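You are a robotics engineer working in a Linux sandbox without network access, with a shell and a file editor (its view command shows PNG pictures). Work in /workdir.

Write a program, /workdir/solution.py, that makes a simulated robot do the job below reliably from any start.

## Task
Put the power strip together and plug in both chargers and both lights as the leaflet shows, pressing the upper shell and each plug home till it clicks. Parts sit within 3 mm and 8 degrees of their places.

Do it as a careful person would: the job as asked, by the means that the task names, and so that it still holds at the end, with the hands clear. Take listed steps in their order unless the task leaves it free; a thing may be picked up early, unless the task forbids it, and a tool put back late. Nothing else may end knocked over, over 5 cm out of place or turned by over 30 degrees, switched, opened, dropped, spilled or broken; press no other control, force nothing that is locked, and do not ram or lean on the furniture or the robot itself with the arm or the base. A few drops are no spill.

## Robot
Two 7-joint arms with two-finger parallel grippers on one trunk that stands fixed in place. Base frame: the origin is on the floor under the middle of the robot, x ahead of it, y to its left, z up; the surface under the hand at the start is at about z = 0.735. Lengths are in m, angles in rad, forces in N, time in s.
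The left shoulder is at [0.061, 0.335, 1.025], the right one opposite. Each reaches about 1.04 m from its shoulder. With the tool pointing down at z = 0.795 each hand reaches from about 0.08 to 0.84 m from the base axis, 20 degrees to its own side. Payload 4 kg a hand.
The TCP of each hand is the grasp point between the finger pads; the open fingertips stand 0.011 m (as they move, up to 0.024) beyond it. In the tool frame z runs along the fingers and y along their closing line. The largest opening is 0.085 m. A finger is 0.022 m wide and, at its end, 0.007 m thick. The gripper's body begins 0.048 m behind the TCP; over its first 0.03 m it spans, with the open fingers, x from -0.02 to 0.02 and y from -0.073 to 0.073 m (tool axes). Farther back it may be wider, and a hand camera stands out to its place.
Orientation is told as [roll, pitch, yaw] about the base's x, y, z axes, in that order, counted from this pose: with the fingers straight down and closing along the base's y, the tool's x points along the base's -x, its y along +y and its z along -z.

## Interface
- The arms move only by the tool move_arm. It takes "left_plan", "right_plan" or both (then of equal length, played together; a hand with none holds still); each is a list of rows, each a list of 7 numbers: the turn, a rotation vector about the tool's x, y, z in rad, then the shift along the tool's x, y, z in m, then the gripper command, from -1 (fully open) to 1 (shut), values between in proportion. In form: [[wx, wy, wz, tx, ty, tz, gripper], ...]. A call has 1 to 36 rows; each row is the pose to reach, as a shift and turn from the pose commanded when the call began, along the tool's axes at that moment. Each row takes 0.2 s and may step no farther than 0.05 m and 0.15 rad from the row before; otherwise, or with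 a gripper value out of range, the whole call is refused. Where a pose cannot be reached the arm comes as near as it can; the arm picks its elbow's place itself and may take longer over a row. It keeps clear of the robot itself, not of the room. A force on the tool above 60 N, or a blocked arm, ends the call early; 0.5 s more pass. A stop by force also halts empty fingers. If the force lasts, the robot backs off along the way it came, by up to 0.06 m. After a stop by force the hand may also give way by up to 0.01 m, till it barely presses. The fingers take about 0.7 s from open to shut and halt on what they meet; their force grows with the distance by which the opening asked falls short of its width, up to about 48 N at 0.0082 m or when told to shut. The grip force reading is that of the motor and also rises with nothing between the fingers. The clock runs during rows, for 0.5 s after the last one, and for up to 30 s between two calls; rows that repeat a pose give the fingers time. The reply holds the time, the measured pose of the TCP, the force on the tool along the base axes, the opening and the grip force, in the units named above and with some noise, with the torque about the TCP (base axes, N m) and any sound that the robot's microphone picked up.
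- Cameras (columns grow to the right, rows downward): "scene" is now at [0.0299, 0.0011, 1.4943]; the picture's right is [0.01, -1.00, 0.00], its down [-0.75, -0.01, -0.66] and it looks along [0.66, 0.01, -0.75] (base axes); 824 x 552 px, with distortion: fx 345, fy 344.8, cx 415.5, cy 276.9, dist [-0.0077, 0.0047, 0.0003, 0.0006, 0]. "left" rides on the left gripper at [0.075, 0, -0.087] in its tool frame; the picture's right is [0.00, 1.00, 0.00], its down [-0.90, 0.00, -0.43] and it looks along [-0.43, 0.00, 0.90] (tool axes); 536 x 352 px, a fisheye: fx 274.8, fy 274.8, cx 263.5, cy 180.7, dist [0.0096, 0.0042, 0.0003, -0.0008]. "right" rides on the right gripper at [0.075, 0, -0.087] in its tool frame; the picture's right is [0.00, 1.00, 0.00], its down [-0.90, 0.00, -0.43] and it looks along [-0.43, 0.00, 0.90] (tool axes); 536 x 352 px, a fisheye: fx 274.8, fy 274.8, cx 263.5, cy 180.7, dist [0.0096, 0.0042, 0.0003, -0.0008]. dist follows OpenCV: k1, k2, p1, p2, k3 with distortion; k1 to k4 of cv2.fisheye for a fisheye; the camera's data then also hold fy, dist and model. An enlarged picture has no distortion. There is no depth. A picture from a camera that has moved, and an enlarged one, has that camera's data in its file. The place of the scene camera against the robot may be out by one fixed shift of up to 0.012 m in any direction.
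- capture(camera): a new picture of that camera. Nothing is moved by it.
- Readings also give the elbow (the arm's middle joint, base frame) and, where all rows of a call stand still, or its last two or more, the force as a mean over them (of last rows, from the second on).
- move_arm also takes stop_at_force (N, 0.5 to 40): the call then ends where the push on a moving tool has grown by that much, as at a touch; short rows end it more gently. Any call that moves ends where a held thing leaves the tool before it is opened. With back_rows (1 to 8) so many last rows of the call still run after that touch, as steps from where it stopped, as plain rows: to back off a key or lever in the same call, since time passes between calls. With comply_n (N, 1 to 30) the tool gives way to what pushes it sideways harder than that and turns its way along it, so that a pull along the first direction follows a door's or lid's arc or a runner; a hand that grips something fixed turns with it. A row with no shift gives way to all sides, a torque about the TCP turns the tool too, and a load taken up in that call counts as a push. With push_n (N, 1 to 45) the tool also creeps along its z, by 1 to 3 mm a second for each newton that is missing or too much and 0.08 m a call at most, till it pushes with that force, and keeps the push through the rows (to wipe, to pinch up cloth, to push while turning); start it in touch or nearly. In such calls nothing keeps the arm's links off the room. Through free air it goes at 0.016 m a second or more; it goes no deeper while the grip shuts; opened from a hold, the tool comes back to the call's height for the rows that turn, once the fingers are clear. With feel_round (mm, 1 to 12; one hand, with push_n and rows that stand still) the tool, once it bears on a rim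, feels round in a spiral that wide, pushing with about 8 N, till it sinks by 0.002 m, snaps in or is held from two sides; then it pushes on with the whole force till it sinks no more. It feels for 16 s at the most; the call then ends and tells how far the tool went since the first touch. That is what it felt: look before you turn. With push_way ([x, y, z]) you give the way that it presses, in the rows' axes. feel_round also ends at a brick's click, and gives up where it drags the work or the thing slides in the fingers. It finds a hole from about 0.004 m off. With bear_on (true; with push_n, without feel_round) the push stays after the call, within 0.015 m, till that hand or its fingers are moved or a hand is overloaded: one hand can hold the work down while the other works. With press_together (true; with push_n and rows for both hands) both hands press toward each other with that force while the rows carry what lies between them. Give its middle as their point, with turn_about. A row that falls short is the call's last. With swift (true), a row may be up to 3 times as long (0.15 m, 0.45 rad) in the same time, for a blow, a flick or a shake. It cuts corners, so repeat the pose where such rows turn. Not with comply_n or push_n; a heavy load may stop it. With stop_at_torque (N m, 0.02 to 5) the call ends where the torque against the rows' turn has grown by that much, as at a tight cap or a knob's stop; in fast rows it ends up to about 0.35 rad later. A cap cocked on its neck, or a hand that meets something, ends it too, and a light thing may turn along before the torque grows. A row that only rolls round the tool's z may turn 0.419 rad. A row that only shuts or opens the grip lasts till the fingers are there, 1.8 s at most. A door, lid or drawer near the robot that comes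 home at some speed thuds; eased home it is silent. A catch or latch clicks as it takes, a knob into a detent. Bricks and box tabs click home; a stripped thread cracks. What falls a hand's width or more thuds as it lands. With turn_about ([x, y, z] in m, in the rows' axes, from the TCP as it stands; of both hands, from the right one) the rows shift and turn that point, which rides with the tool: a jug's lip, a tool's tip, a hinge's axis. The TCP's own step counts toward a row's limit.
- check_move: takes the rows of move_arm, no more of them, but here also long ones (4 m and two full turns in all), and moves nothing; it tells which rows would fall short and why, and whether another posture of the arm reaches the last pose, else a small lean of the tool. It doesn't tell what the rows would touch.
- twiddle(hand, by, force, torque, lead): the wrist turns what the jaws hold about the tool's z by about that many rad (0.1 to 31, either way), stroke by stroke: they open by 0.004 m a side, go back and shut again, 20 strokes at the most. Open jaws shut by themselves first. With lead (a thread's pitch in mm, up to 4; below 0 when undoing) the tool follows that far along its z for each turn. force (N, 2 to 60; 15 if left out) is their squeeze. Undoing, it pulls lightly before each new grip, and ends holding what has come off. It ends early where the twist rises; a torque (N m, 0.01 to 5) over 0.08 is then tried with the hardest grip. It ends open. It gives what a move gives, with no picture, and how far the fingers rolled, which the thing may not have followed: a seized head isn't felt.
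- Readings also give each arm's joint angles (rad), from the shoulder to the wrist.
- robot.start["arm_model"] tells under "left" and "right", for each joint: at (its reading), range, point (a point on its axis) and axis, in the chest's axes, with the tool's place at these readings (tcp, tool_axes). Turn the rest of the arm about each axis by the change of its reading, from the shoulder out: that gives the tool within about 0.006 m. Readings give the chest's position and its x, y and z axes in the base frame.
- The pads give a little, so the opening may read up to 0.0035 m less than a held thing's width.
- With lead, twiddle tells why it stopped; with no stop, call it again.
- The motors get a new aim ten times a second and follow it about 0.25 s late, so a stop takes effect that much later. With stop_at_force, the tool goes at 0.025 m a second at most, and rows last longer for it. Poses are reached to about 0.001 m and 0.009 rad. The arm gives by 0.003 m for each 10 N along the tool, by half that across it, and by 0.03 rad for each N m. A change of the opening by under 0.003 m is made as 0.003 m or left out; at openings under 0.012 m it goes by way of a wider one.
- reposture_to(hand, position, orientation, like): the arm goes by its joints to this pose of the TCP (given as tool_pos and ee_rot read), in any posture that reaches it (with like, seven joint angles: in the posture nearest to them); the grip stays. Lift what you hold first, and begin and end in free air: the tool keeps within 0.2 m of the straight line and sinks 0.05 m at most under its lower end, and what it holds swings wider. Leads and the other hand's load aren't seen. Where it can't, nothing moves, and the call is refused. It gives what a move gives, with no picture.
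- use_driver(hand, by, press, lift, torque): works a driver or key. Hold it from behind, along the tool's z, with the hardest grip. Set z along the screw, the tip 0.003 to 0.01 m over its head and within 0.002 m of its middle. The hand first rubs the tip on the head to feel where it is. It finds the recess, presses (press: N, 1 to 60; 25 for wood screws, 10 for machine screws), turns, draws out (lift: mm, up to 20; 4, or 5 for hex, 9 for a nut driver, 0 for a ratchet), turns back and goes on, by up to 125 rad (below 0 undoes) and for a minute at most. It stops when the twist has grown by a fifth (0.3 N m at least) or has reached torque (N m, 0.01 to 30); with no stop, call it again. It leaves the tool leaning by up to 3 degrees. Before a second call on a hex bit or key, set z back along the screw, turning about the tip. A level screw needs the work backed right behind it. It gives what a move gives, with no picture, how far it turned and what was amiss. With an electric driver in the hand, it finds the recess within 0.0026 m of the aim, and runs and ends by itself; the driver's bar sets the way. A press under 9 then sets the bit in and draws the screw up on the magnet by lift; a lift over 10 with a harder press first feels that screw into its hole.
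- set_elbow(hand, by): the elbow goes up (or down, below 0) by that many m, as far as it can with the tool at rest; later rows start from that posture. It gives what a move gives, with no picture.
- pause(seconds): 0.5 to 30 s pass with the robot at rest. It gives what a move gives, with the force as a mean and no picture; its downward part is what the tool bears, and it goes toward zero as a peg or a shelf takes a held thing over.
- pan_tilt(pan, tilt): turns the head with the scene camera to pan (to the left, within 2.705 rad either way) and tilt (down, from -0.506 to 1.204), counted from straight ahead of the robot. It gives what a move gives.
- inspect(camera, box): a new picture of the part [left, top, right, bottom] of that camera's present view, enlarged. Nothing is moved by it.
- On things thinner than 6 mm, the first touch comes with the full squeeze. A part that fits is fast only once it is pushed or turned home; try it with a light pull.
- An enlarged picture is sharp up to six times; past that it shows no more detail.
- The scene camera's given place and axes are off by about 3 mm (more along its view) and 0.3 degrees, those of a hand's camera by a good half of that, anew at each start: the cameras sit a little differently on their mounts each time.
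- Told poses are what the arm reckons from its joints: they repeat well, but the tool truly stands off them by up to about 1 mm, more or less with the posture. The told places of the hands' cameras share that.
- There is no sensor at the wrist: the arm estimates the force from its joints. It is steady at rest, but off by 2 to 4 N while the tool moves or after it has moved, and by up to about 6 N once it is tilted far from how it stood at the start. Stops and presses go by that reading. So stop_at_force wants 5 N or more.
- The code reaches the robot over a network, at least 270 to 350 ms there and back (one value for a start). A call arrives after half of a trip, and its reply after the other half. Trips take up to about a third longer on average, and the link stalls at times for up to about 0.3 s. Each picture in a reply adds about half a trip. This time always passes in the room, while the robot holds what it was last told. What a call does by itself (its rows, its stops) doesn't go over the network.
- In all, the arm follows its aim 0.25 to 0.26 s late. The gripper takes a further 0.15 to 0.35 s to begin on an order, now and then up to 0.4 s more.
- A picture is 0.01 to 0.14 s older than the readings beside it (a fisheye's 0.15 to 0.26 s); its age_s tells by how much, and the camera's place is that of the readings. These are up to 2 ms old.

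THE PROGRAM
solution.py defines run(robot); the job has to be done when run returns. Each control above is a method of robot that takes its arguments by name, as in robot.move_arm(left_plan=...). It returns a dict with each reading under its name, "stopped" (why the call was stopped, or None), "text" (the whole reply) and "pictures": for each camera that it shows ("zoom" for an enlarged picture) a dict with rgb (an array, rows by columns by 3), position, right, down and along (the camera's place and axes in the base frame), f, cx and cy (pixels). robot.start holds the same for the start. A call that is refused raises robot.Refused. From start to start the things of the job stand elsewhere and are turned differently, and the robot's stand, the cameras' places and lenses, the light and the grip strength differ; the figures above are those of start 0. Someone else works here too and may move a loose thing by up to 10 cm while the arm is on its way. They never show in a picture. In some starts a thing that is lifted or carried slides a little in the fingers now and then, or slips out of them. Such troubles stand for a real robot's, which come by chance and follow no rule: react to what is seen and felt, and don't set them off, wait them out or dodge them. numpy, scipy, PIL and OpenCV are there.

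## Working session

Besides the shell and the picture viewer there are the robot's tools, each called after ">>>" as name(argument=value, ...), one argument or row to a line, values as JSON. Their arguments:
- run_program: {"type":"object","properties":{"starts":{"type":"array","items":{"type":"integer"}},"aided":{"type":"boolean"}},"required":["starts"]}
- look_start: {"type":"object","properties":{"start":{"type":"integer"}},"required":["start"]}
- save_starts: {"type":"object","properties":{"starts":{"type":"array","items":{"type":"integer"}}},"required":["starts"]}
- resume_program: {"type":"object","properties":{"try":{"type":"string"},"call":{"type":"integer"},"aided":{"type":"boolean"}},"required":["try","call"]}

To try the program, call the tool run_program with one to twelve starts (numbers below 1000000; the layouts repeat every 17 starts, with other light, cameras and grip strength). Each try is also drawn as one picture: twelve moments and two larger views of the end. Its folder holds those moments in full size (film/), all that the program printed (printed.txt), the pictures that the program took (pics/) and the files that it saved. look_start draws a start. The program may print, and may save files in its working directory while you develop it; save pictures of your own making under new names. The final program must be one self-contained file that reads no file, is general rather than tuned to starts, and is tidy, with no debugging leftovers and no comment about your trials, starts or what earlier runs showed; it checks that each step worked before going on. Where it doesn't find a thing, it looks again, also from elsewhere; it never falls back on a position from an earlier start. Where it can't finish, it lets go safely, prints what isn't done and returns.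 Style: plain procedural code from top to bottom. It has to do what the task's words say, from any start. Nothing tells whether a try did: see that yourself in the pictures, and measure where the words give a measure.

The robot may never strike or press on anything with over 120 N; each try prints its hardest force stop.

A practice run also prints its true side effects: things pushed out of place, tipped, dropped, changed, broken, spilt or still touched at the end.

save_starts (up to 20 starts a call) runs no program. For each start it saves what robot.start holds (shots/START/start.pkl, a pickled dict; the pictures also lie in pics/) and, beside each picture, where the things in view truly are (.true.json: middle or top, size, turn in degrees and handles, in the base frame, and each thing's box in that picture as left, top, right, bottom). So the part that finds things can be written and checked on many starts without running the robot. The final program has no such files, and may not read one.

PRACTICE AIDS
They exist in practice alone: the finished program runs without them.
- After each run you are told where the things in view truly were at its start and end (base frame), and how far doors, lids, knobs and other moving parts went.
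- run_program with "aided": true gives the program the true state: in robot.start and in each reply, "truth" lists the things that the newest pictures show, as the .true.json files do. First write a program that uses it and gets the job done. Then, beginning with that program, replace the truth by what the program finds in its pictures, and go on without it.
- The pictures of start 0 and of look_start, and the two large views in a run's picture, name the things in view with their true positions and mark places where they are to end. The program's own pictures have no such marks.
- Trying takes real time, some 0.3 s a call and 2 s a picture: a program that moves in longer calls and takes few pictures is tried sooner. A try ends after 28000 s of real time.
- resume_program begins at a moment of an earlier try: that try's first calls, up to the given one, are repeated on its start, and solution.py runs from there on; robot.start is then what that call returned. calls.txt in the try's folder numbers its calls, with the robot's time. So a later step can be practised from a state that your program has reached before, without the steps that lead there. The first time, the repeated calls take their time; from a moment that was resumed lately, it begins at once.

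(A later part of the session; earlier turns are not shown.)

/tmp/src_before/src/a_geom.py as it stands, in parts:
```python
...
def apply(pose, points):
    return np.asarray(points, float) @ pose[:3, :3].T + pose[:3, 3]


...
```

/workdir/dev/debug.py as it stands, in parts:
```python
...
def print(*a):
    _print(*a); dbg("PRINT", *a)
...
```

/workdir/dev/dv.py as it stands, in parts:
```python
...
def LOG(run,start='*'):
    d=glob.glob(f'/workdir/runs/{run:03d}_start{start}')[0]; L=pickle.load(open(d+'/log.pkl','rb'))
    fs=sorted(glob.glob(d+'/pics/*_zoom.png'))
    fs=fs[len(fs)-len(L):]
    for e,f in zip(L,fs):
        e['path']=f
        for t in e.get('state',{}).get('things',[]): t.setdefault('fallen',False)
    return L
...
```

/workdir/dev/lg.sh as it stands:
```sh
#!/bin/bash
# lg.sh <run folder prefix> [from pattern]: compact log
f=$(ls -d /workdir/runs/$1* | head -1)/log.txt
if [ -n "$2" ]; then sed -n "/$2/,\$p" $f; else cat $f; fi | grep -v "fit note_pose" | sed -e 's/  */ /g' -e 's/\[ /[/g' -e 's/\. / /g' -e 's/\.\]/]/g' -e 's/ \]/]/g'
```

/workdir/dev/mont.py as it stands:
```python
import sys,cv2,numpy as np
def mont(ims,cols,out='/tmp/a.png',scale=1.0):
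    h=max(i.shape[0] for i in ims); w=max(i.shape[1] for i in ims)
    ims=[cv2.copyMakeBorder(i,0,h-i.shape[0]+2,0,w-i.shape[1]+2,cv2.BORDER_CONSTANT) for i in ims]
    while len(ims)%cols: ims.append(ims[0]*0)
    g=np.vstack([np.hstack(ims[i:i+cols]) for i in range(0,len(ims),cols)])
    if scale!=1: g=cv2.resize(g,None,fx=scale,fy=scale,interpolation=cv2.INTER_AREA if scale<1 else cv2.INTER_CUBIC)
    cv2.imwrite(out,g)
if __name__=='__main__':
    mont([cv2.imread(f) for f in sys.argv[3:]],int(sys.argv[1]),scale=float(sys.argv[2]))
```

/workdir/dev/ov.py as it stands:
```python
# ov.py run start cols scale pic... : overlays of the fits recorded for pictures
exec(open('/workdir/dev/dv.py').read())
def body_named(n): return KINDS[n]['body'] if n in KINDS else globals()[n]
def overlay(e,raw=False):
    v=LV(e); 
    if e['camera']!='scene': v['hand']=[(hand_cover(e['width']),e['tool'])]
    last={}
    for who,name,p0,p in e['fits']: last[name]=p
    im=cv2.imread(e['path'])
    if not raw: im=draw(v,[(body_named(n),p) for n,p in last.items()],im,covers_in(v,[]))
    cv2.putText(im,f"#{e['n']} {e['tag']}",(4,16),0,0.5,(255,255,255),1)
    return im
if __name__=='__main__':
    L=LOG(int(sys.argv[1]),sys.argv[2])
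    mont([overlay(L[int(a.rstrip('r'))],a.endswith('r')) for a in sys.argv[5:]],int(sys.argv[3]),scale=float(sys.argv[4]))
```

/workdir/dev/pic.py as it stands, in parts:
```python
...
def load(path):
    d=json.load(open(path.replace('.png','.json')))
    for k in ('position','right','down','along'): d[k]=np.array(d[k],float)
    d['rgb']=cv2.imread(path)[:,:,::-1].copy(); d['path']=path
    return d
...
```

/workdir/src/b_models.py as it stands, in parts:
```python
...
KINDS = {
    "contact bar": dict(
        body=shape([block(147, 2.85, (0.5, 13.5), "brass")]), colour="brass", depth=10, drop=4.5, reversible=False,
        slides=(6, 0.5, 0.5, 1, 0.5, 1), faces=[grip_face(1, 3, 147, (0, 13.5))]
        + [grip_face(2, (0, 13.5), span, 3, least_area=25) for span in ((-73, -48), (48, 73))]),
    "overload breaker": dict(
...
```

View /tmp/a.png

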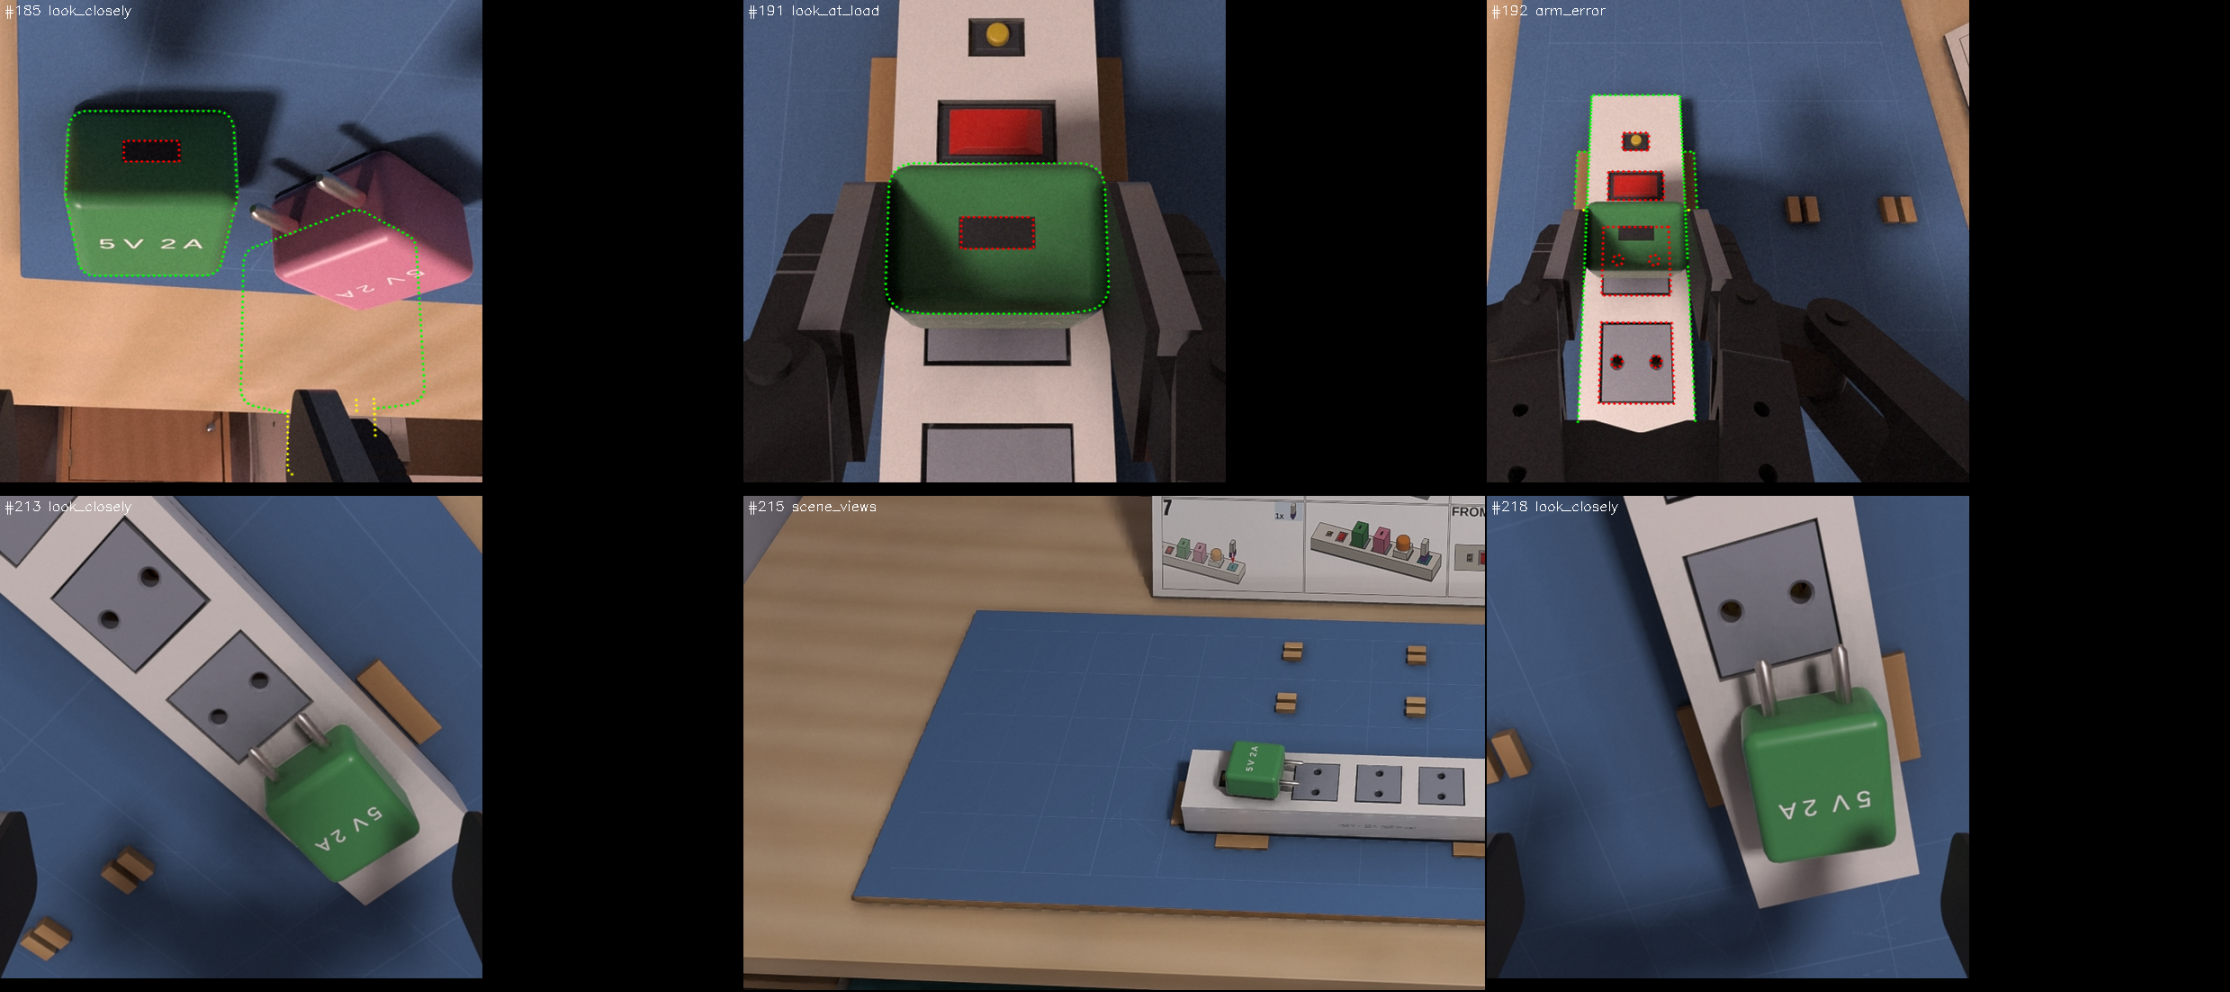

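```bash
cd /workdir && dev/lg.sh 027_start62 "== overload" | cut -c1-150 | grep -v "fit judge" | head -60; echo ......; dev/lg.sh 027_start62 | grep -B6 "blocked" | cut -c1-170 | head -20
```

```text
== overload breaker (call 51)
 PLAN overload breaker l worth 1.0 w14/28 tip [0 0 11] pick yaw 186 lean 0 r528 place yaw 180 lean 0 r587 2.3s
 #53 t123 l [579.9 296.3 825.1] e [-0.2 0.1 -0.1] [0 0 1] F [0 -4 0] w27.9 0N 
 #54 pic 17 left f 1009 look_closely
 LOOK overload breaker True [579.5 295.4 761.1] tilt 0 /0 err [-0.5 0.4 1.1] flat 0.2s
 #55 t125 l [579.5 294.9 812.2] e [-0 -0.5 0.4] [0 0 -3] F [0 -2 0] w27.9 0N 
 #56 t127 l [579 295.6 779.7] e [-0.5 0.2 -0.6] [0 2 -3] F [0 -2 1] w27.9 0N 8.0 
 #57 t129 l [579.6 295.6 780] e [0.1 0.2 -0.3] [0 0 -3] F [0 -2 1] w14.1 35N 
 #58 t131 l [579.6 295.5 824.5] e [0.1 0.1 0.9] [0 0 -3] F [-2 -1 -3] w14.1 35N 
PRINT Trouble: the overload breaker slipped out of the fingers
 #60 t137 l [380.1 480.3 1000.3] e [0.1 0.3 0.3] [-3 -1 -1] F [-2 -2 -1] w4.0 0N 
== overload breaker (call 60)
 #61 pic 18 scene f 1363 scene_views
 #62 pic 19 scene f 1263 scene_views
 SURVEY overload breaker [609.8 208.8 751] tilt 90 /90 err [-0.2 1.8 -0] flat
 SURVEY rocker module [661.2 238.7 761.4] tilt 0 /0 err [0.2 1.7 0.4] flat
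 SURVEYED 3.1s
 #63 t144 l [607.1 202.3 834.1] e [-0.3 -0 -0.3] [0 6 -1] F [-1 -1 -2] w85.1 0N 
 #64 pic 20 left f 527 look_closely
 LOOK overload breaker True [609.9 208.5 751] tilt 90 /90 err [-0.1 1.5 -0] flat 2.3s
 LOOK rocker module True [661.2 238 761.3] tilt 0 /0 err [0.2 1 0.3] flat 0.1s
 PLAN overload breaker l STAGE worth -3.3 w40/54 tip [-3 0 16] pick yaw 91 lean 0 r570 place yaw 135 lean 0 r513 5.2s
 #66 t155 l [609.6 207.7 815.9] e [-0.3 0.1 -0.1] [-1 0 -3] F [-1 -2 0] w53.9 0N 
 #67 pic 21 left f 750 look_closely
 LOOK overload breaker True [609.9 208.6 750.9] tilt 90 /90 err [-0.1 1.6 -0.1] flat 3.0s
 #68 t160 l [609.9 207.9 802] e [-0 0.2 -0.5] [-2 2 4] F [-2 -2 1] w53.9 0N 
 #69 t162 l [609.9 208 770.4] e [-0 0.3 -0.6] [-2 2 4] F [-1 -1 1] w53.9 0N 8.0 
 #70 t164 l [609.6 207.9 770.8] e [-0.3 0.2 -0.2] [-2 0 4] F [-1 -1 1] w40.0 31N 
 #71 t165 l [609.7 208 815.8] e [-0.2 0.3 -0.1] [-2 0 4] F [-1 2 -2] w40.0 32N 
 #72 t168 l [560.8 250 815.9] e [0.3 0.5 0] [1 -1 -2] F [0 -4 -2] w40.0 32N 
 #73 pic 22 left f 783 look_at_load
 fit look_at_load overload breaker d [-0.2 -0 -2.7] deg [0.1 -3.7 -0.1] sc 0.29 sup 23
 fit look_at_load overload breaker d [-0 0 -2.9] deg [0 -4 -0.1] sc 0.30 sup 25
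 LOAD [560.4 250.4 793.4] tilt 86 /90 err [-0.6 1.4 -2.6] None
 #74 t170 l [559.6 250.9 816.5] e [0.3 0.3 0.6] [-3 1 2] F [-1 -2 -2] w40.0 31N 
 #75 t175 l [559.2 251.2 771.3] e [-0.2 0.5 7.8] [-2 1 1] F [0 -2 1] w40.0 31N 8.0 STOP row 18 (left hand): touch; the 
 #76 t176 l [559.2 251.3 771.2] e [-0.2 0.6 -0.1] [-2 1 1] F [0 -3 1] w46.9 0N 
 #77 t178 l [558.9 250.2 816.4] e [-0.5 -0.5 0.1] [-2 1 1] F [-1 0 -2] w46.9 0N 
== overload breaker (call 77)
 PLAN overload breaker l worth -4.7 w40/54 tip [7 0 16] pick yaw 135 lean 55H r338 place yaw 90 lean 35L r674 0.4s
 #79 t181 l [547.2 263 813.9] e [-0.1 -0.1 0] [2 0 -5] F [-4 -1 -2] w53.9 0N 
 #80 pic 23 left f 998 look_closely
 LOOK overload breaker True [565.9 243.8 750.9] tilt 90 /90 err [4.9 -5.2 -0.1] flat 1.1s
 PLAN overload breaker l worth -6.4 w40/54 tip [3 0 18] pick yaw 135 lean 40L r704 place yaw 270 lean 50H r712 0.4s
 #82 t188 l [577.3 232.7 816.6] e [0 0.2 0.4] [-2 -2 3] F [-1 -4 1] w53.9 0N 
 #83 pic 24 left f 872 look_closely
 LOOK overload breaker True [560 250.7 751.1] tilt 90 /90 err [-1 1.7 0.1] flat 1.1s
 PLAN overload breaker l worth -4.0 w40/54 tip [4 0 18] pick yaw 136 lean 50H r338 place yaw 90 lean 40L r686 0.4s
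 #85 t194 l [546.6 263.6 815.7] e [0.1 -0.3 0.7] [4 -2 2] F [-2 -1 -2] w53.9 0N 
 #86 pic 25 left f 1016 look_closely
 LOOK overload breaker True [566.2 243.7 751.3] tilt 84 /90 err [5.2 -5.3 0.3] 1.2s
 PLAN overload breaker l worth -3.3 w40/54 tip [-1 0 21] pick yaw 135 lean 29L r658 place yaw 90 lean 55H r561 0.4s
 #88 t200 l [576.6 233.2 818.3] e [0.1 -0.1 0.2] [1 0 -5] F [0 -3 0] w53.9 0N 
 #89 pic 26 left f 934 look_closely
 LOOK overload breaker True [560 250.4 750.9] tilt 90 /90 err [-1 1.4 -0.1] flat 1.2s
 PLAN overload breaker l worth -4.0 w40/54 tip [4 0 18] pick yaw 136 lean 50H r338 place yaw 90 lean 40L r686 0.4s
 #91 t206 l [546.4 264 815] e [-0.1 0.4 0.2] [1 -2 -1] F [-3 -1 -1] w53.9 0N 
 #92 pic 27 left f 1018 look_closely
 LOOK overload breaker True [566.1 243.7 751.6] tilt 84 /90 err [5.1 -5.3 0.6] 1.2s
PRINT Trouble: the overload breaker keeps showing in a different place
......
 #191 pic 57 left f 1023 look_closely
 fit judge overload breaker d [1.1 -1.5 -0.3] deg [-3.3 -3.2 -0.4] sc 0.43 sup 55
 fit judge overload breaker d [-0 0 0] deg [0.1 -0.1 0] sc 0.48 sup 60
 LOOK overload breaker True [566 243.7 751.3] tilt 85 /90 err [5 -5.3 0.3] 1.3s
PRINT Trouble: the overload breaker keeps showing in a different place
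 #192 t427 l [545.3 260.5 817.6] e [-1.3 -1.5 -1.9] [-6 5 2] F [-2 -2 -2] w53.9 0N the left upper arm leant on something, up to 47 N | hardest press of base, trunk or arm
 #193 t429 l [545 260.4 817.3] e [165 -219.6 -182.7] [-894 -187 1083] F [-3 -2 -1] w53.9 0N STOP row 2 (left hand): the arm was blocked (upper arm on something outside); 
--
 #218 t489 l [547.6 259.9 818.7] e [1.5 -3.9 4.5] [19 -6 -16] F [-4 -1 -3] w53.9 0N the left upper arm leant on something, up to 55 N | hardest press of base, trunk or ar
 #219 pic 65 left f 1016 look_closely
 fit judge overload breaker d [1.1 -1.4 -0.7] deg [-5.9 -6 -0.2] sc 0.41 sup 51
 fit judge overload breaker d [-0 0 0.1] deg [-0.1 -0.2 0] sc 0.45 sup 55
 LOOK overload breaker True [566.1 243.7 751.2] tilt 84 /90 err [5.1 -5.3 0.2] 1.2s
 PLAN overload breaker l worth -3.3 w40/54 tip [-1 0 21] pick yaw 135 lean 29L r658 place yaw 90 lean 55H r561 0.4s
 #221 t494 l [547.5 259.4 817.4] e [-29 25.9 -0.7] [-983 -1003 -11] F [-4 0 -2] w53.9 0N STOP row 2 (left hand): the arm was blocked; the commanded pose is now the measur
PRINT Trouble: the left hand was stopped: stopped in row 2 (left hand): the arm was blocked; the commanded pose is now the measured one
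```

```bash
cd /workdir && dev/lg.sh 027_start60 "== contact" | cut -c1-150 | grep -v "fit judge" | head -64; echo; dev/lg.sh 027_start64 | grep -B4 -A8 "slipped" | grep -v "fit judge" | cut -c1-150 | head -32
```

```text
== contact bar (call 18)
 #19 t68 r [379.4 -480.2 1000.1] e [-0.6 -0.2 0.1] [2 1 1] F [1 0 1] w85.3 0N 
 PLAN contact bar l worth -4.1 w3/17 tip [0 0 12] pick yaw 90 lean 35H r722 place yaw 90 lean 35H r571 1.1s
 #21 t73 l [776.2 68.8 821.1] e [0.2 -0 -0.5] [6 0 1] F [1 -1 0] w16.8 0N 
 #22 pic 9 left f 492 look_closely
 LOOK contact bar True [775.1 55.3 751] tilt 0 /0 err [0.1 0.3 -0] flat 0.1s
 #23 t75 l [775.1 69.7 808.3] e [-0.1 0.2 0.2] [-5 -2 -3] F [1 0 0] w16.8 0N 
 #24 t77 l [775.3 69.7 775.8] e [0.1 0.2 -0.8] [-3 -2 -2] F [0 -1 0] w16.8 0N 8.0 
 #25 t78 l [775.2 69.6 776] e [0 0.1 -0.6] [-3 -2 -2] F [0 0 0] w2.7 40N 
 #26 t80 l [774.8 70.1 819.5] e [-0.4 0.6 -1.3] [-1 -2 -2] F [2 1 -1] w2.7 40N 
 #27 t83 l [619.1 42.3 820.4] e [-0.5 0 -0.4] [2 5 3] F [1 0 0] w2.7 40N 
 #28 pic 10 left f 439 look_at_load
 fit look_at_load contact bar d [-0.2 -0.5 -0] deg [0.1 0 -0.3] sc 0.49 sup 83
 fit look_at_load contact bar d [-0.2 -0.5 -0] deg [0.1 -0 -0.3] sc 0.48 sup 82
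 LOAD [619.5 27.9 795.4] tilt 0 /0 err [-0.5 0.9 0.4] None
 #29 pic 11 left f 312 arm_error
 fit arm_error JIG d [-0.6 0.4 -0] deg [-0 -0 -0.4] sc 0.51 sup 268
 #30 t85 l [619.1 43.3 820.5] e [0.1 0.1 -0.2] [2 -4 4] F [2 0 1] w2.7 40N 
 #31 t87 l [619.1 42.8 793.4] e [0.1 -0.4 -0.5] [2 -2 5] F [1 0 0] w2.7 40N 8.0 
 #32 t89 l [619.5 42.8 784] e [0.5 -0.4 -0.4] [2 -2 3] F [0 1 0] w2.7 40N 8.0 
 #33 t90 l [619.6 42.9 784.2] e [0.6 -0.3 -0.2] [3 -2 -5] F [0 0 1] w14.0 0N 
 #34 t92 l [619.7 43.4 829.7] e [0.7 0.2 0.3] [3 -4 -4] F [1 0 -1] w14.0 0N 
 #35 pic 12 left f 545 seated
 SEATED True
== contact bar (call 35)
 PLAN contact bar l worth -0.3 w3/17 tip [0 0 8] pick yaw 90 lean 10H r695 place yaw 90 lean 10H r598 0.5s
 #37 t96 l [716.2 58.8 820.9] e [0.3 -0.2 -0.6] [-1 -2 -4] F [0 -2 0] w16.8 0N 
 #38 pic 13 left f 494 look_closely
 LOOK contact bar True [715.4 55.4 751] tilt 0 /0 err [0.4 0.4 -0] flat 0.1s
 #39 t98 l [715.6 60 807.5] e [0.1 0.3 -0.5] [-1 0 -1] F [0 0 -1] w16.8 0N 
 #40 t100 l [715.2 59.7 775.8] e [-0.3 0 -0.7] [-1 0 -1] F [1 -1 1] w16.8 0N 8.0 
 #41 t102 l [715.2 59.6 776.2] e [-0.3 -0.1 -0.3] [-1 -2 0] F [1 -1 1] w2.7 41N 
 #42 t103 l [715.7 58.9 821.1] e [0.2 -0.8 0.2] [-1 -2 -2] F [1 0 0] w2.7 41N 
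PRINT Trouble: the contact bar slipped out of the fingers
 #44 t109 l [380.1 480.8 1000.2] e [0.1 0.8 0.2] [-1 -2 1] F [0 0 -2] w0.0 37N 
== contact bar (call 44)
 #45 pic 14 scene f 1346 scene_views
 #46 pic 15 scene f 1283 scene_views
 SURVEY contact bar [607.2 28.3 775.9] tilt 35 /12 err [-11.8 0.3 20.9] 
 SURVEYED 22.2s
 #47 t136 l [602.3 23 858.4] e [0 -0.5 -0.5] [-3 0 1] F [-1 0 0] w85.3 0N 
 #48 pic 16 left f 459 look_closely
 LOOK contact bar True [624.6 32.8 760.6] tilt 62 /61 err [-0.4 0.8 0.6] 4.3s
 PLAN contact bar None 0.4s
 DRAG contact bar [625 33 761]
 #49 t144 l [626.9 32.6 820.5] e [0.3 -0.2 0.1] [0 2 -2] F [1 0 -1] w0.0 37N 
 #50 t148 l [627.1 32.2 785.1] e [0.5 -0.6 2.7] [-2 -2 -3] F [0 1 4] w0.0 36N 8.0 
 #51 t154 l [662.8 30.8 767.8] e [-3.8 -2 -14.6] [0 7 -3] F [-8 2 10] w0.0 37N 8.0 [np.float64(1.224646799147353e-16), np.float64(-0.0), np.float64(0.
 #52 t155 l [665.9 32.6 808.4] e [3.1 1.8 -4.4] [-1 -7 0] F [0 1 0] w0.0 37N 
== contact bar (call 52)
 #53 t157 l [665.8 32.9 813.4] e [-0.1 0.3 -0.2] [1 0 0] F [0 1 2] w0.0 37N 
 #54 t160 l [378.4 478.8 1000.5] e [-1.6 -1.2 0.5] [1 2 3] F [-1 0 1] w0.0 37N 
 #55 pic 17 scene f 1346 scene_views
 #56 pic 18 scene f 1283 scene_views
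 SURVEY contact bar [620.5 32.6 764.3] tilt 105 /63 err [-5.5 0.6 4.3] 
 SURVEYED 22.0s
 #57 t187 l [615.8 27.4 846.9] e [0.2 -0.5 -0.4] [-3 -3 1] F [0 0 0] w85.3 0N 
 #58 pic 19 left f 454 look_closely
 LOOK contact bar True [625.2 33 760.9] tilt 64 /63 err [-0.8 1 0.9] 4.8s
 PLAN contact bar None 0.5s
 DRAG contact bar [625 33 761]
 #59 t196 l [627.8 32.7 820.5] e [0.6 -0.3 -0.3] [2 2 5] F [-1 1 0] w0.0 37N 
 #60 t199 l [628.4 33 784.9] e [1.2 0 2.1] [0 0 5] F [-1 0 3] w0.0 37N 8.0 
 #61 t205 l [664 31.7 767.7] e [-3.2 -1.3 -15.1] [0 3 -1] F [-6 0 9] w0.0 36N 8.0 [np.float64(1.2246467991473532e-16), np.float64(-0.0), np.float64(1.

 LOOK contact bar True [715.2 55.3 750.9] tilt 0 /0 err [0.2 0.3 -0.1] flat 0.1s
 #39 t93 l [715.9 59.8 808.1] e [0.6 0.2 0.2] [1 -4 5] F [0 -1 2] w16.7 0N 
 #40 t95 l [714.8 60 776] e [-0.5 0.4 -0.4] [1 -4 5] F [2 0 3] w16.7 0N 8.0 
 #41 t97 l [714.7 60 776.3] e [-0.6 0.4 -0.1] [0 -4 -2] F [0 -2 2] w2.9 38N 
PRINT Trouble: the contact bar slipped out of the fingers
 #43 t102 l [379.6 480.4 1000.8] e [-0.4 0.4 0.8] [1 4 1] F [1 0 3] w0.0 35N 
== contact bar (call 43)
 #44 pic 14 scene f 1370 scene_views
 #45 pic 15 scene f 1224 scene_views
 SURVEY contact bar [719.5 55.1 746.5] tilt 3 /0 err [4.5 0.1 -4.5] 
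 SURVEYED 7.0s
 #46 t114 l [697 60.9 827] e [0.2 -0.2 0.3] [0 2 4] F [0 0 1] w85.1 0N 
 #47 pic 16 left f 453 look_closely
--
 #151 t298 r [625.8 -270.7 809.1] e [0 0.8 0.1] [5 0 6] F [-2 -3 1] w54.3 0N 
 #152 t301 r [625.9 -271.6 777.8] e [0.1 -0.1 0.3] [2 -2 4] F [-2 -2 2] w53.9 0N 8.0 
 #153 t302 r [625.9 -271.6 777.9] e [0.1 -0.1 0.4] [2 -2 4] F [-2 -3 2] w40.0 35N 
 #154 t304 r [625.9 -271.5 822.6] e [0.1 0 0.3] [2 -2 4] F [-2 -3 1] w40.0 35N 
PRINT Trouble: the socket insert slipped out of the fingers
 #156 t309 r [379.8 -479.4 1000] e [-0.2 0.6 0] [3 1 -1] F [-2 -2 3] w31.2 0N 
== socket insert (call 156)
 #157 pic 44 scene f 1370 scene_views
 #158 pic 45 scene f 1224 scene_views
 SURVEY socket insert [621 -178.1 759.4] tilt 0 /0 err [1 0.9 0.4] flat
 SURVEYED 2.8s
 #159 t316 r [619.7 -170.6 844] e [0.1 0.1 -0.5] [2 -1 4] F [-3 -3 1] w85.1 0N 
 #160 pic 46 right f 665 look_closely
```

```bash
cd /workdir && python3 dev/ov.py 27 62 3 0.8 22 23 24 && cp /tmp/a.png /tmp/b.png && python3 dev/ov.py 27 60 3 0.8 16r 16 19r && python3 dev/mont.py 1 1 /tmp/b.png /tmp/a.png; dev/lg.sh 027_start62 | grep "hardest" | head -2 | cut -c1-420; cat src/c_fit.py
```

```text
 #190 t424 l [546.6 262 817.4] e [0.3 -1.5 2.6] [12 -2 -7] F [-2 -2 -2] w53.9 0N the left upper arm leant on something, up to 34 N | hardest press of base, trunk or arm so far: 34 N
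 #192 t427 l [545.3 260.5 817.6] e [-1.3 -1.5 -1.9] [-6 5 2] F [-2 -2 -2] w53.9 0N the left upper arm leant on something, up to 47 N | hardest press of base, trunk or arm so far: 47 N

# ---------------------------------------------------------------------------
# Colours and pictures.
# ---------------------------------------------------------------------------

# Each colour: a tolerance and a chain of points in the plane of log(red / green) and log(blue / green).
PALETTE = {
    "blue": (0.05, [(-0.32, 0.33), (-0.22, 0.28), (-0.15, 0.27)]),
    "grey": (0.05, [(-0.03, 0.18), (0.03, 0.08), (0.08, -0.02), (0.01, 0.0)]),
    "wood": (0.05, [(0.21, -0.17), (0.14, -0.22), (0.26, -0.29), (0.33, -0.38)]),
    "teal": (0.10, [(-1.25, 0.1), (-0.85, 0.14), (-0.5, 0.08), (-0.33, 0.04)]),
    "green": (0.09, [(-0.2, -0.15), (-0.33, -0.2), (-0.6, -0.2), (-0.65, -0.45), (-0.3, -0.4)]),
    "pink": (0.06, [(0.19, 0.08), (0.27, 0.12), (0.5, 0.19), (0.58, 0.24), (0.55, 0.08)]),
    "purple": (0.10, [(0.3, 0.45), (0.4, 0.58), (0.45, 0.75)]),
    "red": (0.15, [(0.9, -0.03), (1.3, -0.08), (1.7, -0.1)]),
    "yellow": (0.07, [(0.15, -0.6), (0.2, -0.9), (0.22, -1.35)]),
    "orange": (0.06, [(0.3, -0.58), (0.48, -0.85), (0.56, -1.05), (0.63, -0.7), (0.48, -0.36)]),
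    "steel": (0.3, [(-0.1, 0.2), (0.3, -0.3)]),
    "brass": (0.12, [(-0.15, -0.1), (-0.05, -0.45), (0.2, -0.65), (0.3, -1.1), (0.6, -0.8)]),
}
COLOURS = list(PALETTE)
BOARD_COLOUR = np.array([0.77, 1.0, 1.365])
GLARE = 235.0
EDGE_STRENGTH = 4.0
CHANCE_SCORE = np.array([0.08, 0.2, 0.12])


def colour_table():
    grid = np.stack(np.meshgrid(*[np.arange(-200, 200) / 100] * 2, indexing="ij"), -1)
    layers = []
    for tolerance, chain in PALETTE.values():
        least = np.inf
        for a, b in zip(np.array(chain[:-1]), np.array(chain[1:])):
            share = np.clip((grid - a) @ (b - a) / ((b - a) @ (b - a)), 0, 1)
            least = np.minimum(least, np.linalg.norm(grid - a - share[..., None] * (b - a), axis=-1))
        layers.append(1 / (1 + (least / (1.4 * tolerance)) ** 4))
    return np.array(layers, np.float32)


COLOUR_TABLE = colour_table()


def chroma(rgb):
    logs = np.log(rgb + 8)
    return logs[..., ::2] - logs[..., 1:2]


def likeness(rgb, colour):
    """From 0 to 1, how well pixels match a colour (a name, or numbers into COLOURS)."""
    cell = np.clip(np.rint(chroma(rgb) * 100) + 200, 0, 399).astype(int)
    return COLOUR_TABLE[COLOURS.index(colour) if isinstance(colour, str) else colour, cell[..., 0], cell[..., 1]]


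def told_pose(picture):
    turn = Rotation.from_matrix(np.array([picture["right"], picture["down"], picture["along"]]).T).as_rotvec()
    return frame(1000 * np.array(picture["position"]), turn)


def make_view(picture, mount_error=np.eye(4), cast=(1, 1, 1)):
    """An enlarged picture, ready for fitting."""
    told = told_pose(picture)
    image = cv2.GaussianBlur(np.asarray(picture["rgb"], np.float32) / np.float32(cast), (0, 0), 0.9)
    return dict(image=image, told=told, pose=told @ mount_error, f=picture["f"], hand=[],
                centre=np.array([picture["cx"], picture["cy"]]))


def project(view, points):
    """Pixels of points given in the camera's frame."""
    return points[..., :2] / np.maximum(points[..., 2:], 1.0) * view["f"] + view["centre"]


def in_picture(view, pixels, margin=4):
    return ((pixels >= margin) & (pixels < np.array(view["image"].shape[1::-1]) - 1 - margin)).all(-1)


# ---------------------------------------------------------------------------
# Fitting shapes to the edges in pictures.
# ---------------------------------------------------------------------------

def shape_lines(body, pose, view):
    """Rows of: start, end, a point on the material's side, colour, kind of edge and owning solid."""
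    eye, rows = inv(pose)[:3, 3], []

    def add(starts, ends, inner, colour, kind, owner):
        rows.append(np.hstack([starts, ends, np.broadcast_to(inner, starts.shape),
                               np.tile((COLOURS.index(colour), kind, owner), (len(starts), 1))]))

    for index, solid in enumerate(body["solids"]):
        if not solid["colour"]:
            continue
        pixels = project(view, apply(pose, solid["skin"])).astype(np.float32)
        rim = solid["skin"][cv2.convexHull(pixels, returnPoints=False)[:, 0]]
        add(rim, np.roll(rim, 1, 0), solid["middle"], solid["colour"],
            CREASE if solid["colour"] == "steel" else BORDER, index)
        if not solid["radius"] and not solid["round"]:
            facing = np.sign(eye - solid["middle"]) * (np.abs(eye - solid["middle"]) > 1.05 * solid["half"] + 4)
            for axis in np.eye(3):
                if np.count_nonzero(facing * (1 - axis)) == 2:
                    ends = solid["middle"] + solid["half"] * (facing * (1 - axis) + [[-1], [1]] * axis)
                    add(ends[:1], ends[1:], solid["middle"], solid["colour"], CREASE, index)
    for points, colour in body["holes"]:
        add(points, np.roll(points, 1, 0), 1.2 * points - 0.2 * points.mean(0), colour, HOLE, -1)
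    return np.vstack(rows)


def outline(body, pose, view, covers=(), spacing=5):
    """Points along the shape's visible edges, with their pixels, outward normals, colours and kinds.

    The pose of the shape, and of the things that may cover it, is given in the camera's frame.
    """
    lines = shape_lines(body, pose, view)
    ends = project(view, apply(pose, lines[:, :6].reshape(-1, 2, 3)))
    lengths = np.clip(np.linalg.norm(ends[:, 1] - ends[:, 0], axis=1), 1e-6, 3000)
    run = np.cumsum(lengths)
    marks = np.arange(spacing / 2, run[-1], spacing)
    which = np.searchsorted(run, marks)
    lines, share = lines[which], (run[which] - marks) / lengths[which]
    points = lines[:, :3] + share[:, None] * (lines[:, 3:6] - lines[:, :3])
    seen = apply(pose, points)
    pixels = project(view, seen)
    normals = unit(ends[which, 1] - ends[which, 0])[:, ::-1] * (1, -1)
    normals *= np.sign(((pixels - project(view, apply(pose, lines[:, 6:9]))) * normals).sum(1))[:, None]
    colours, kinds, owners = lines[:, 9:].T.astype(int)
    keep = (seen[:, 2] > 20) & in_picture(view, pixels) & ~hidden_by(body, pose, np.zeros(3), seen, owners)
    for cover, cover_pose, grow in covers:
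        keep &= ~hidden_by(cover, cover_pose, np.zeros(3), seen, grow=grow)
    for index, solid in enumerate(body["solids"]):
        if solid["colour"]:
            alike = (kinds == BORDER) & (owners != index) & (colours == COLOURS.index(solid["colour"]))
            if alike.any():
                kinds[alike & hidden_by(dict(solids=[solid]), pose, np.zeros(3), 3 * seen)] = CREASE
    scale = view["f"] / np.median(seen[keep, 2]) if keep.any() else 1.0
    return dict(points=points[keep], pixels=pixels[keep], normals=normals[keep], colours=colours[keep],
                kinds=kinds[keep], scale=scale, view=view)


def rarity(normals):
    """Weights that let the few points on a long thing's ends count beside the many on its sides."""
    some = normals[::1 + len(normals) // 300]
    weights = np.maximum(((normals @ some.T) ** 4).mean(1, keepdims=True), 0.03) ** -0.7
    return weights / weights.mean()


def edges_near(marks, reach):
    """Offsets along the normals, and scores, of the likeliest edges within so many pixels of an outline."""
    steps = np.arange(-reach - 4, reach + 5, dtype=np.float32)
    normals, profile = marks["normals"], 0
    for aside in (-2, 0, 2):
        grid = (marks["pixels"] + aside * normals[:, ::-1] * (1, -1))[:, None] + steps[:, None] * normals[:, None]
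        profile = profile + cv2.remap(marks["view"]["image"], grid.astype(np.float32), None, cv2.INTER_LINEAR,
                                      borderMode=cv2.BORDER_REPLICATE) / 3
    level = 16 * np.sqrt(profile + 8)
    slope = np.linalg.norm(level[:, 4:-2] - level[:, 2:-4], axis=2)
    before, here, after = slope[:, :-2], slope[:, 1:-1], slope[:, 2:]
    offsets = steps[4:-4] + 0.5 * (before - after) / np.minimum(before - 2 * here + after, -1e-6)
    scores = np.where((here >= before) & (here > after) & (here > EDGE_STRENGTH), here / (here + 3 * EDGE_STRENGTH), 0)
    alike = likeness(profile, marks["colours"][:, None])
    inside, outside = np.maximum(alike[:, :-8], alike[:, 2:-6]), np.minimum(alike[:, 8:], alike[:, 6:-2])
    darker = level[:, 1:-7].sum(2) > level[:, 7:-1].sum(2)
    kinds = marks["kinds"][:, None]
    scores = scores * (0.1 + 0.9 * inside) * np.select(
        [kinds == BORDER, kinds == CREASE], [1 - 0.6 * outside, 0.15 + 0.6 * outside], 0.2 + 0.8 * darker)
    best = np.argsort(-scores, axis=1)[:, :4]
    scores = np.take_along_axis(scores, best, 1)
    return np.where(scores > 0, np.take_along_axis(offsets, best, 1), 1e3), scores


def fit_edges(body, views, place, spread, covers=None, reaches=(4, 1.5, 0.8), spacing=5):
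    """Finds the numbers x for which the shape, at place(x, view) in the camera's frame, lies on the edges.

    spread tells how far each number may be from zero beforehand. Returns x, the mean edge score along
    the visible outline, and the length of outline that the pictures bear out less the length they belie.
    """
    spread = np.array(spread, float)
    x = np.zeros(len(spread))
    for reach in reaches:
        slopes, offsets, scores, scales, chances = [], [], [], [], []
        for view in views:
            marks = outline(body, place(x, view), view, covers(view) if covers else (), spacing)
            if len(marks["points"]) < 5:
                continue
            shifted = [project(view, apply(place(x + 1e-3 * step, view), marks["points"])) for step in np.eye(len(x))]
            slopes.append((((np.array(shifted) - marks["pixels"]) * marks["normals"]).sum(2) / 1e-3).T)
            found = edges_near(marks, int(max(3, reach * marks["scale"])))
            shares = rarity(marks["normals"])
            offsets.append(found[0])
            scores.append(shares * found[1])
            scales.append(np.full(shares.shape, marks["scale"]))
            chances.append(shares * CHANCE_SCORE[marks["kinds"], None])
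        if not slopes:
            return x, 0.0, 0.0
        slopes, offsets, scores, scales, chances = map(np.vstack, (slopes, offsets, scores, scales, chances))
        step = search_step(slopes / scales, offsets / scales, scores, spread, x, reach) if reach > 1.9 else 0 * x
        for width in (0.25, 0.2, 0.15, 0.15):
            misses = offsets - (slopes @ step)[:, None]
            weights = scores * np.exp(-0.5 * (misses / np.maximum(width * min(reach, 3) * scales, 1.0)) ** 2)
            choice = weights.argmax(1)[:, None]
            offset, weight = np.take_along_axis(offsets, choice, 1), np.take_along_axis(weights, choice, 1)
            trust = weight / (1.5 + 0.2 * scales) ** 2
            normal = slopes.T @ (slopes * trust) + np.diag(spread ** -2)
            step = np.linalg.solve(normal, (slopes.T @ (trust * offset))[:, 0] - x / spread ** 2)
        x = x + step
    return x, weight.mean(), ((weight - chances) * spacing / scales).sum()


def search_step(slopes, offsets, scores, spread, x, reach):
    """A random search for the step that brings most of the outline near good edges."""
    dice = np.random.default_rng(0)
    some = dice.permutation(len(slopes))[:250]
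    slopes, offsets, scores = slopes[some], offsets[some], scores[some]
    scatter = np.linalg.inv(slopes.T @ slopes / len(slopes) / (0.35 * reach) ** 2 + np.diag(spread ** -2))
    root, kept = np.linalg.cholesky(scatter), np.zeros((1, len(x)))
    for count, size, width in ((600, 1.0, 0.2), (300, 0.4, 0.15), (300, 0.2, 0.1)):
        steps = kept[dice.integers(len(kept), size=count)] + size * dice.normal(size=(count, len(x))) @ root.T
        steps = np.vstack([kept, steps])
        misses = (offsets - (steps @ slopes.T)[..., None]) / (width * reach)
        worth = (scores / (1 + misses ** 2)).max(2).mean(1) - 0.002 * (((x + steps) / spread) ** 2).sum(1)
        kept = steps[np.argsort(-worth)[:10]]
    return kept[0]
```

View /tmp/a.png

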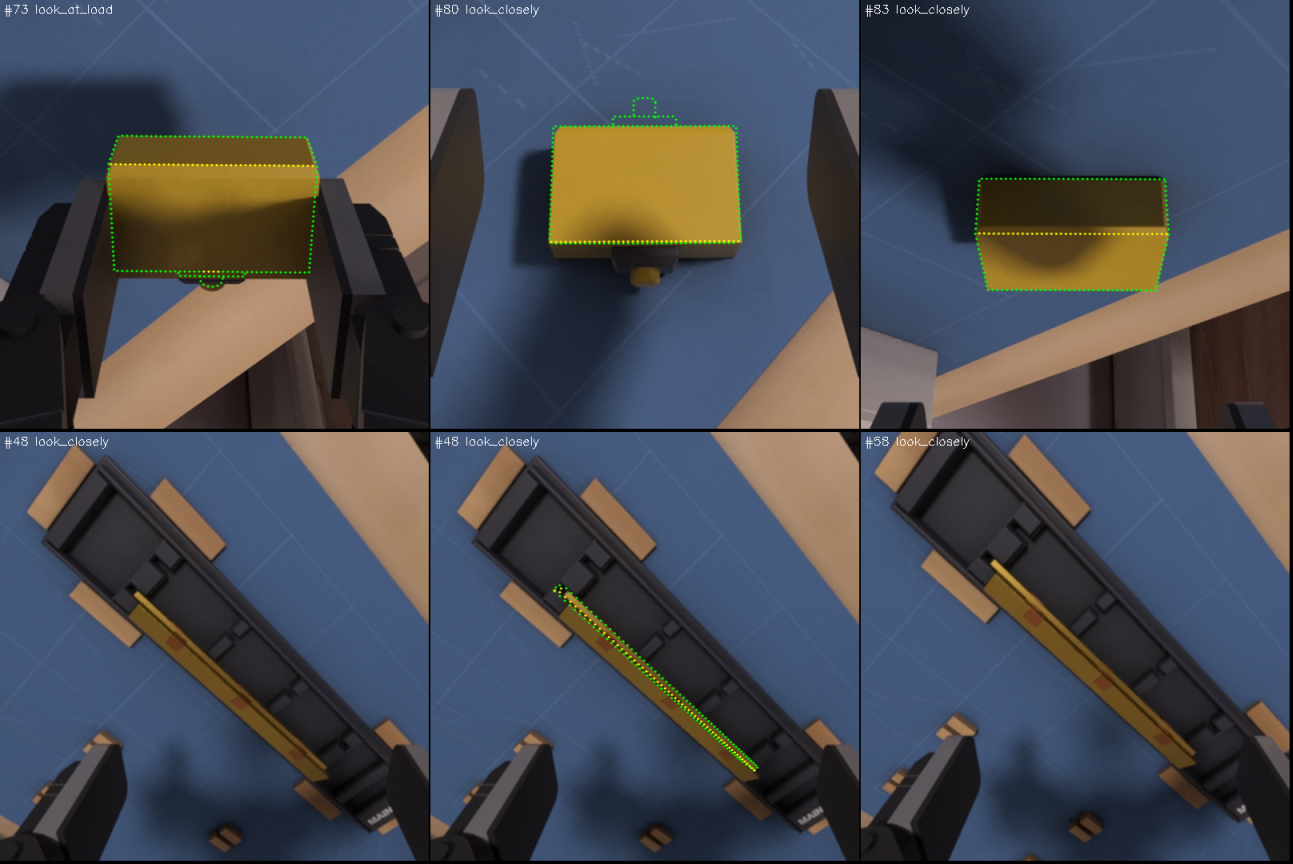

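```bash
cd /workdir && cat dev/replay.py | head -30; cat > dev/t_load.py <<'E'
exec(open('/workdir/dev/dv.py').read())
NAMES = {'contact bar': 'brass contact bar', 'green charger': 'green travel charger', 'pink charger': 'pink travel charger', 'night light': 'orange night light', 'stick lamp': 'purple stick lamp'}
def tilt(p): return np.degrees(np.arccos(np.clip(p[2,2],-1,1)))
for s in range(58,70):
    for i,e in enumerate(LOG(27,s)):
        if e['tag']!='look_at_load' or len(e['fits'])<2: continue
        k=e['fits'][0][1]; b=KINDS[k]['body']; held=e['fits'][0][2]
        c=lambda p: apply(p,b['middle'])
        cand=[x for x in e['truth'] if x['name']==NAMES.get(k,k)]
        if not cand: print(s,i,k,'no truth'); continue
        t=min(cand,key=lambda x:np.linalg.norm(1000*np.array(x['centre'])-c(held))); T=1000*np.array(t['centre'])
        row=[(np.linalg.norm(c(p)-T),tilt(p)-t['tilt']) for p in (held,e['fits'][0][3],e['fits'][1][3])]
        if max(max(a/2.2,abs(d)/1.8) for a,d in row)>1: print(s,i,k[:10].ljust(10),'true tilt',t['tilt'],' | '.join('%.1f mm %.1f deg'%r for r in row))
E
python3 dev/t_load.py; python3 -c "
import pickle; L=pickle.load(open('/workdir/runs/027_start66/log.pkl','rb')); print([x for x in L[52]['truth'] if 'green' in x['name']])"; head -c 600 runs/027_start62/calls.txt
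```

```text
# replay.py TAG run:start[:pic,pic]... : runs the looking function again on logged pictures
exec(open('/workdir/dev/dv.py').read())
import time,copy
NAMES={'contact bar':'brass contact bar','green charger':'green travel charger','pink charger':'pink travel charger','night light':'orange night light','stick lamp':'purple stick lamp'}
def view_of(e):
    v=LV(e)
    if e['camera']!='scene': v['hand']=[(hand_cover(e['width']),e['tool'])]
    return v
def vs_truth(t,e):
    if t['pose'] is None: return 'NONE'
    c=centre_of(t); tilt=np.degrees(np.arccos(np.clip(t['pose'][2,2],-1,1)))
    cand=[x for x in e['truth'] or [] if x['name']==NAMES.get(t['kind'],t['kind'])]
    if not cand: return f"{c.round(1)} tilt {tilt:.0f}"
    b=min(cand,key=lambda x:np.linalg.norm(1000*np.array(x['centre'])-c))
    return f"err {(c-1000*np.array(b['centre'])).round(1)} tilt {tilt:.0f}/{b['tilt']}"
FITS=[]
_fp=fit_pose
def fit_pose(body,pose,views,spread,others=(),reaches=(4,1.5,.8),axes=np.eye(4),**k):
    r=_fp(body,pose,views,spread,others,reaches,axes,**k)
    d=axes[:3,:3].T@(apply(r[0],body['middle'])-apply(pose,body['middle']))
    FITS.append(f"d{d.round(1)} r{np.degrees(axes[:3,:3].T@turn_of(r[0]@inv(pose))).round().astype(int)} {r[1]:.2f}/{r[2]:.0f}")
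    return r
def entries(args,tag):
    for a in args:
        p=a.split(':'); L=LOG(int(p[0]),p[1])
        for i,e in enumerate(L):
            if e['tag']==tag and (len(p)<3 or str(i) in p[2].split(',')): yield f"{p[0]}:{p[1]}:{i}",e
def squeeze(s): return re.sub(r'\[ ','[',re.sub(' +',' ',s))
if __name__=='__main__':
    tag=sys.argv[1]; ims=[]
58 40 socket ins true tilt 0 2.1 mm 0.2 deg | 2.4 mm 0.2 deg | 2.4 mm 0.2 deg
58 59 pink charg true tilt 1 4.5 mm -0.8 deg | 0.6 mm -0.4 deg | 0.8 mm -0.3 deg
58 62 night ligh true tilt 4 1.3 mm -3.8 deg | 1.1 mm -0.2 deg | 0.9 mm 0.9 deg
59 57 night ligh true tilt 0 0.3 mm 0.1 deg | 0.8 mm 0.5 deg | 2.6 mm 8.4 deg
60 62 contact ba true tilt 5 0.5 mm -4.6 deg | 0.8 mm -4.4 deg | 0.8 mm -4.4 deg
62 22 overload b true tilt 90 1.7 mm 0.0 deg | 3.0 mm -3.7 deg | 3.3 mm -4.0 deg
63 32 socket ins true tilt 4 2.5 mm -3.9 deg | 0.5 mm -0.3 deg | 0.5 mm -0.1 deg
63 53 green char true tilt 86 1.7 mm 4.0 deg | 1.3 mm 1.5 deg | 2.3 mm -1.0 deg
63 63 night ligh true tilt 90 0.6 mm -0.2 deg | 0.8 mm 0.5 deg | 0.9 mm 6.1 deg
63 65 night ligh true tilt 6 1.6 mm -5.8 deg | 0.8 mm -0.9 deg | 0.4 mm 0.3 deg
64 36 socket ins true tilt 1 2.7 mm -0.8 deg | 0.7 mm -0.5 deg | 0.8 mm -0.5 deg
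64 63 night ligh true tilt 97 4.5 mm -7.1 deg | 0.4 mm -1.0 deg | 0.4 mm -0.5 deg
64 68 stick lamp true tilt 0 1.4 mm 0.0 deg | 1.7 mm 0.3 deg | 2.4 mm 0.6 deg
65 52 green char true tilt 0 2.2 mm 0.3 deg | 1.0 mm 0.2 deg | 1.0 mm 0.2 deg
65 66 stick lamp true tilt 0 1.1 mm 0.0 deg | 2.1 mm 0.3 deg | 5.9 mm 3.7 deg
66 26 charging m true tilt 0 1.9 mm 0.1 deg | 2.3 mm 0.2 deg | 2.4 mm 0.2 deg
66 52 green char true tilt 0 1.3 mm 0.3 deg | 3.4 mm 3.8 deg | 3.5 mm 3.9 deg
68 64 stick lamp true tilt 0 2.1 mm 0.0 deg | 2.0 mm 0.4 deg | 2.8 mm 0.9 deg
69 49 green char true tilt 90 1.6 mm -0.0 deg | 2.2 mm -0.8 deg | 2.6 mm -2.3 deg
69 64 stick lamp true tilt 0 1.9 mm 0.1 deg | 1.9 mm 0.1 deg | 2.6 mm 1.0 deg
[{'name': 'green travel charger', 'centre': [0.609, 0.076, 0.826], 'size': [0.024, 0.036, 0.055], 'yaw': -90.0, 'tilt': 0, 'foot_top_z': [0.799, 0.854]}]
1 3.7 s reposture_to
2 7.0 s reposture_to
3 7.3 s inspect
4 8.0 s inspect
5 8.5 s inspect
6 12.2 s move_arm
7 12.5 s inspect
8 16.1 s move_arm
9 16.4 s inspect
10 20.3 s move_arm
11 20.7 s inspect
12 31.1 s move_arm
13 34.9 s move_arm
14 35.2 s inspect
15 38.7 s move_arm
16 39.1 s inspect
17 43.0 s move_arm
18 43.3 s inspect
19 69.6 s move_arm
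20 69.9 s check_move
21 74.0 s move_arm
22 74.3 s inspect
23 75.8 s move_arm
24 78.1 s move_arm
25 79.6 s move_arm
26 81.2 s move_arm
27 83.6 s move_arm
28 83.9 s inspect
29 84.6 s inspect
30 86.0 s move_arm
31 88.1 s move_arm
32 89.9 s move_arm
33 91.3 
```

```bash
cd /workdir && for s in 58 59 61 63 64 65 66 67 68 69; do python3 - $s <<'E'
import re,sys
t=open(f'/workdir/runs/027_start{sys.argv[1]}/log.txt').read()
out=[]
for part in t.split('== ')[1:]:
    k=part.split(' (call')[0]
    if k not in ('green charger','pink charger','night light','stick lamp','upper shell') or 'arm_error' not in part: continue
    L=[l for l in part.split('arm_error')[-1].splitlines() if re.match(r'\s+#\d+ t',l)]
    def nums(l): return [np for np in re.findall(r'\[([^\]]*)\]',l)]
    l=L[2]; e=[float(x) for x in nums(l)[1].split()]; z0=float(nums(l)[0].split()[2])
    snap=[i for i,x in enumerate(L) if 'snap' in x]
    F=[float(nums(x)[3].split()[2]) for x in L]
    out.append('%s gap %.1f %s'%(k[:2],e[2]-3,'F%d'%max(F[2:snap[0]+1]) if snap else 'NO'))
print(sys.argv[1],' | '.join(out))
E
done
```

```text
58 up gap 1.1 F27 | gr gap 10.2 F26 | pi gap 8.2 F22 | ni gap 6.7 F15 | st gap 5.2 F14
59 up gap 0.7 F32 | gr gap 12.1 F15 | pi gap 10.6 F24 | ni gap 5.9 F22 | st gap 5.4 F14
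61 up gap 1.9 F32 | gr gap 5.8 F19 | pi gap 5.8 F19 | ni gap 11.3 F23 | st gap 3.9 F10
63 up gap 1.0 F28 | gr gap 9.7 F18 | pi gap 7.3 F17 | ni gap 11.3 F24 | st gap 4.3 F10
64 up gap 1.2 F30 | gr gap 9.0 F20 | pi gap 9.8 F25 | ni gap 11.1 F19 | st gap 6.6 F20
65 up gap 0.6 F32 | gr gap 10.0 F25 | pi gap 6.5 F22 | ni gap 9.0 F16 | st gap 6.1 F25
66 up gap 0.9 F33 | gr gap 12.5 NO
67 up gap 0.8 F24 | gr gap 7.2 F15 | pi gap 10.7 F23 | ni gap 11.0 F31 | st gap 6.8 F25
68 up gap 1.0 F20 | gr gap 6.2 F26 | pi gap 9.7 F23 | ni gap 10.9 F24 | st gap 4.5 F13
69 up gap 1.2 F30 | gr gap 10.0 F32 | pi gap 10.3 F20 | ni gap 5.8 F15 | st gap 5.5 F18
```

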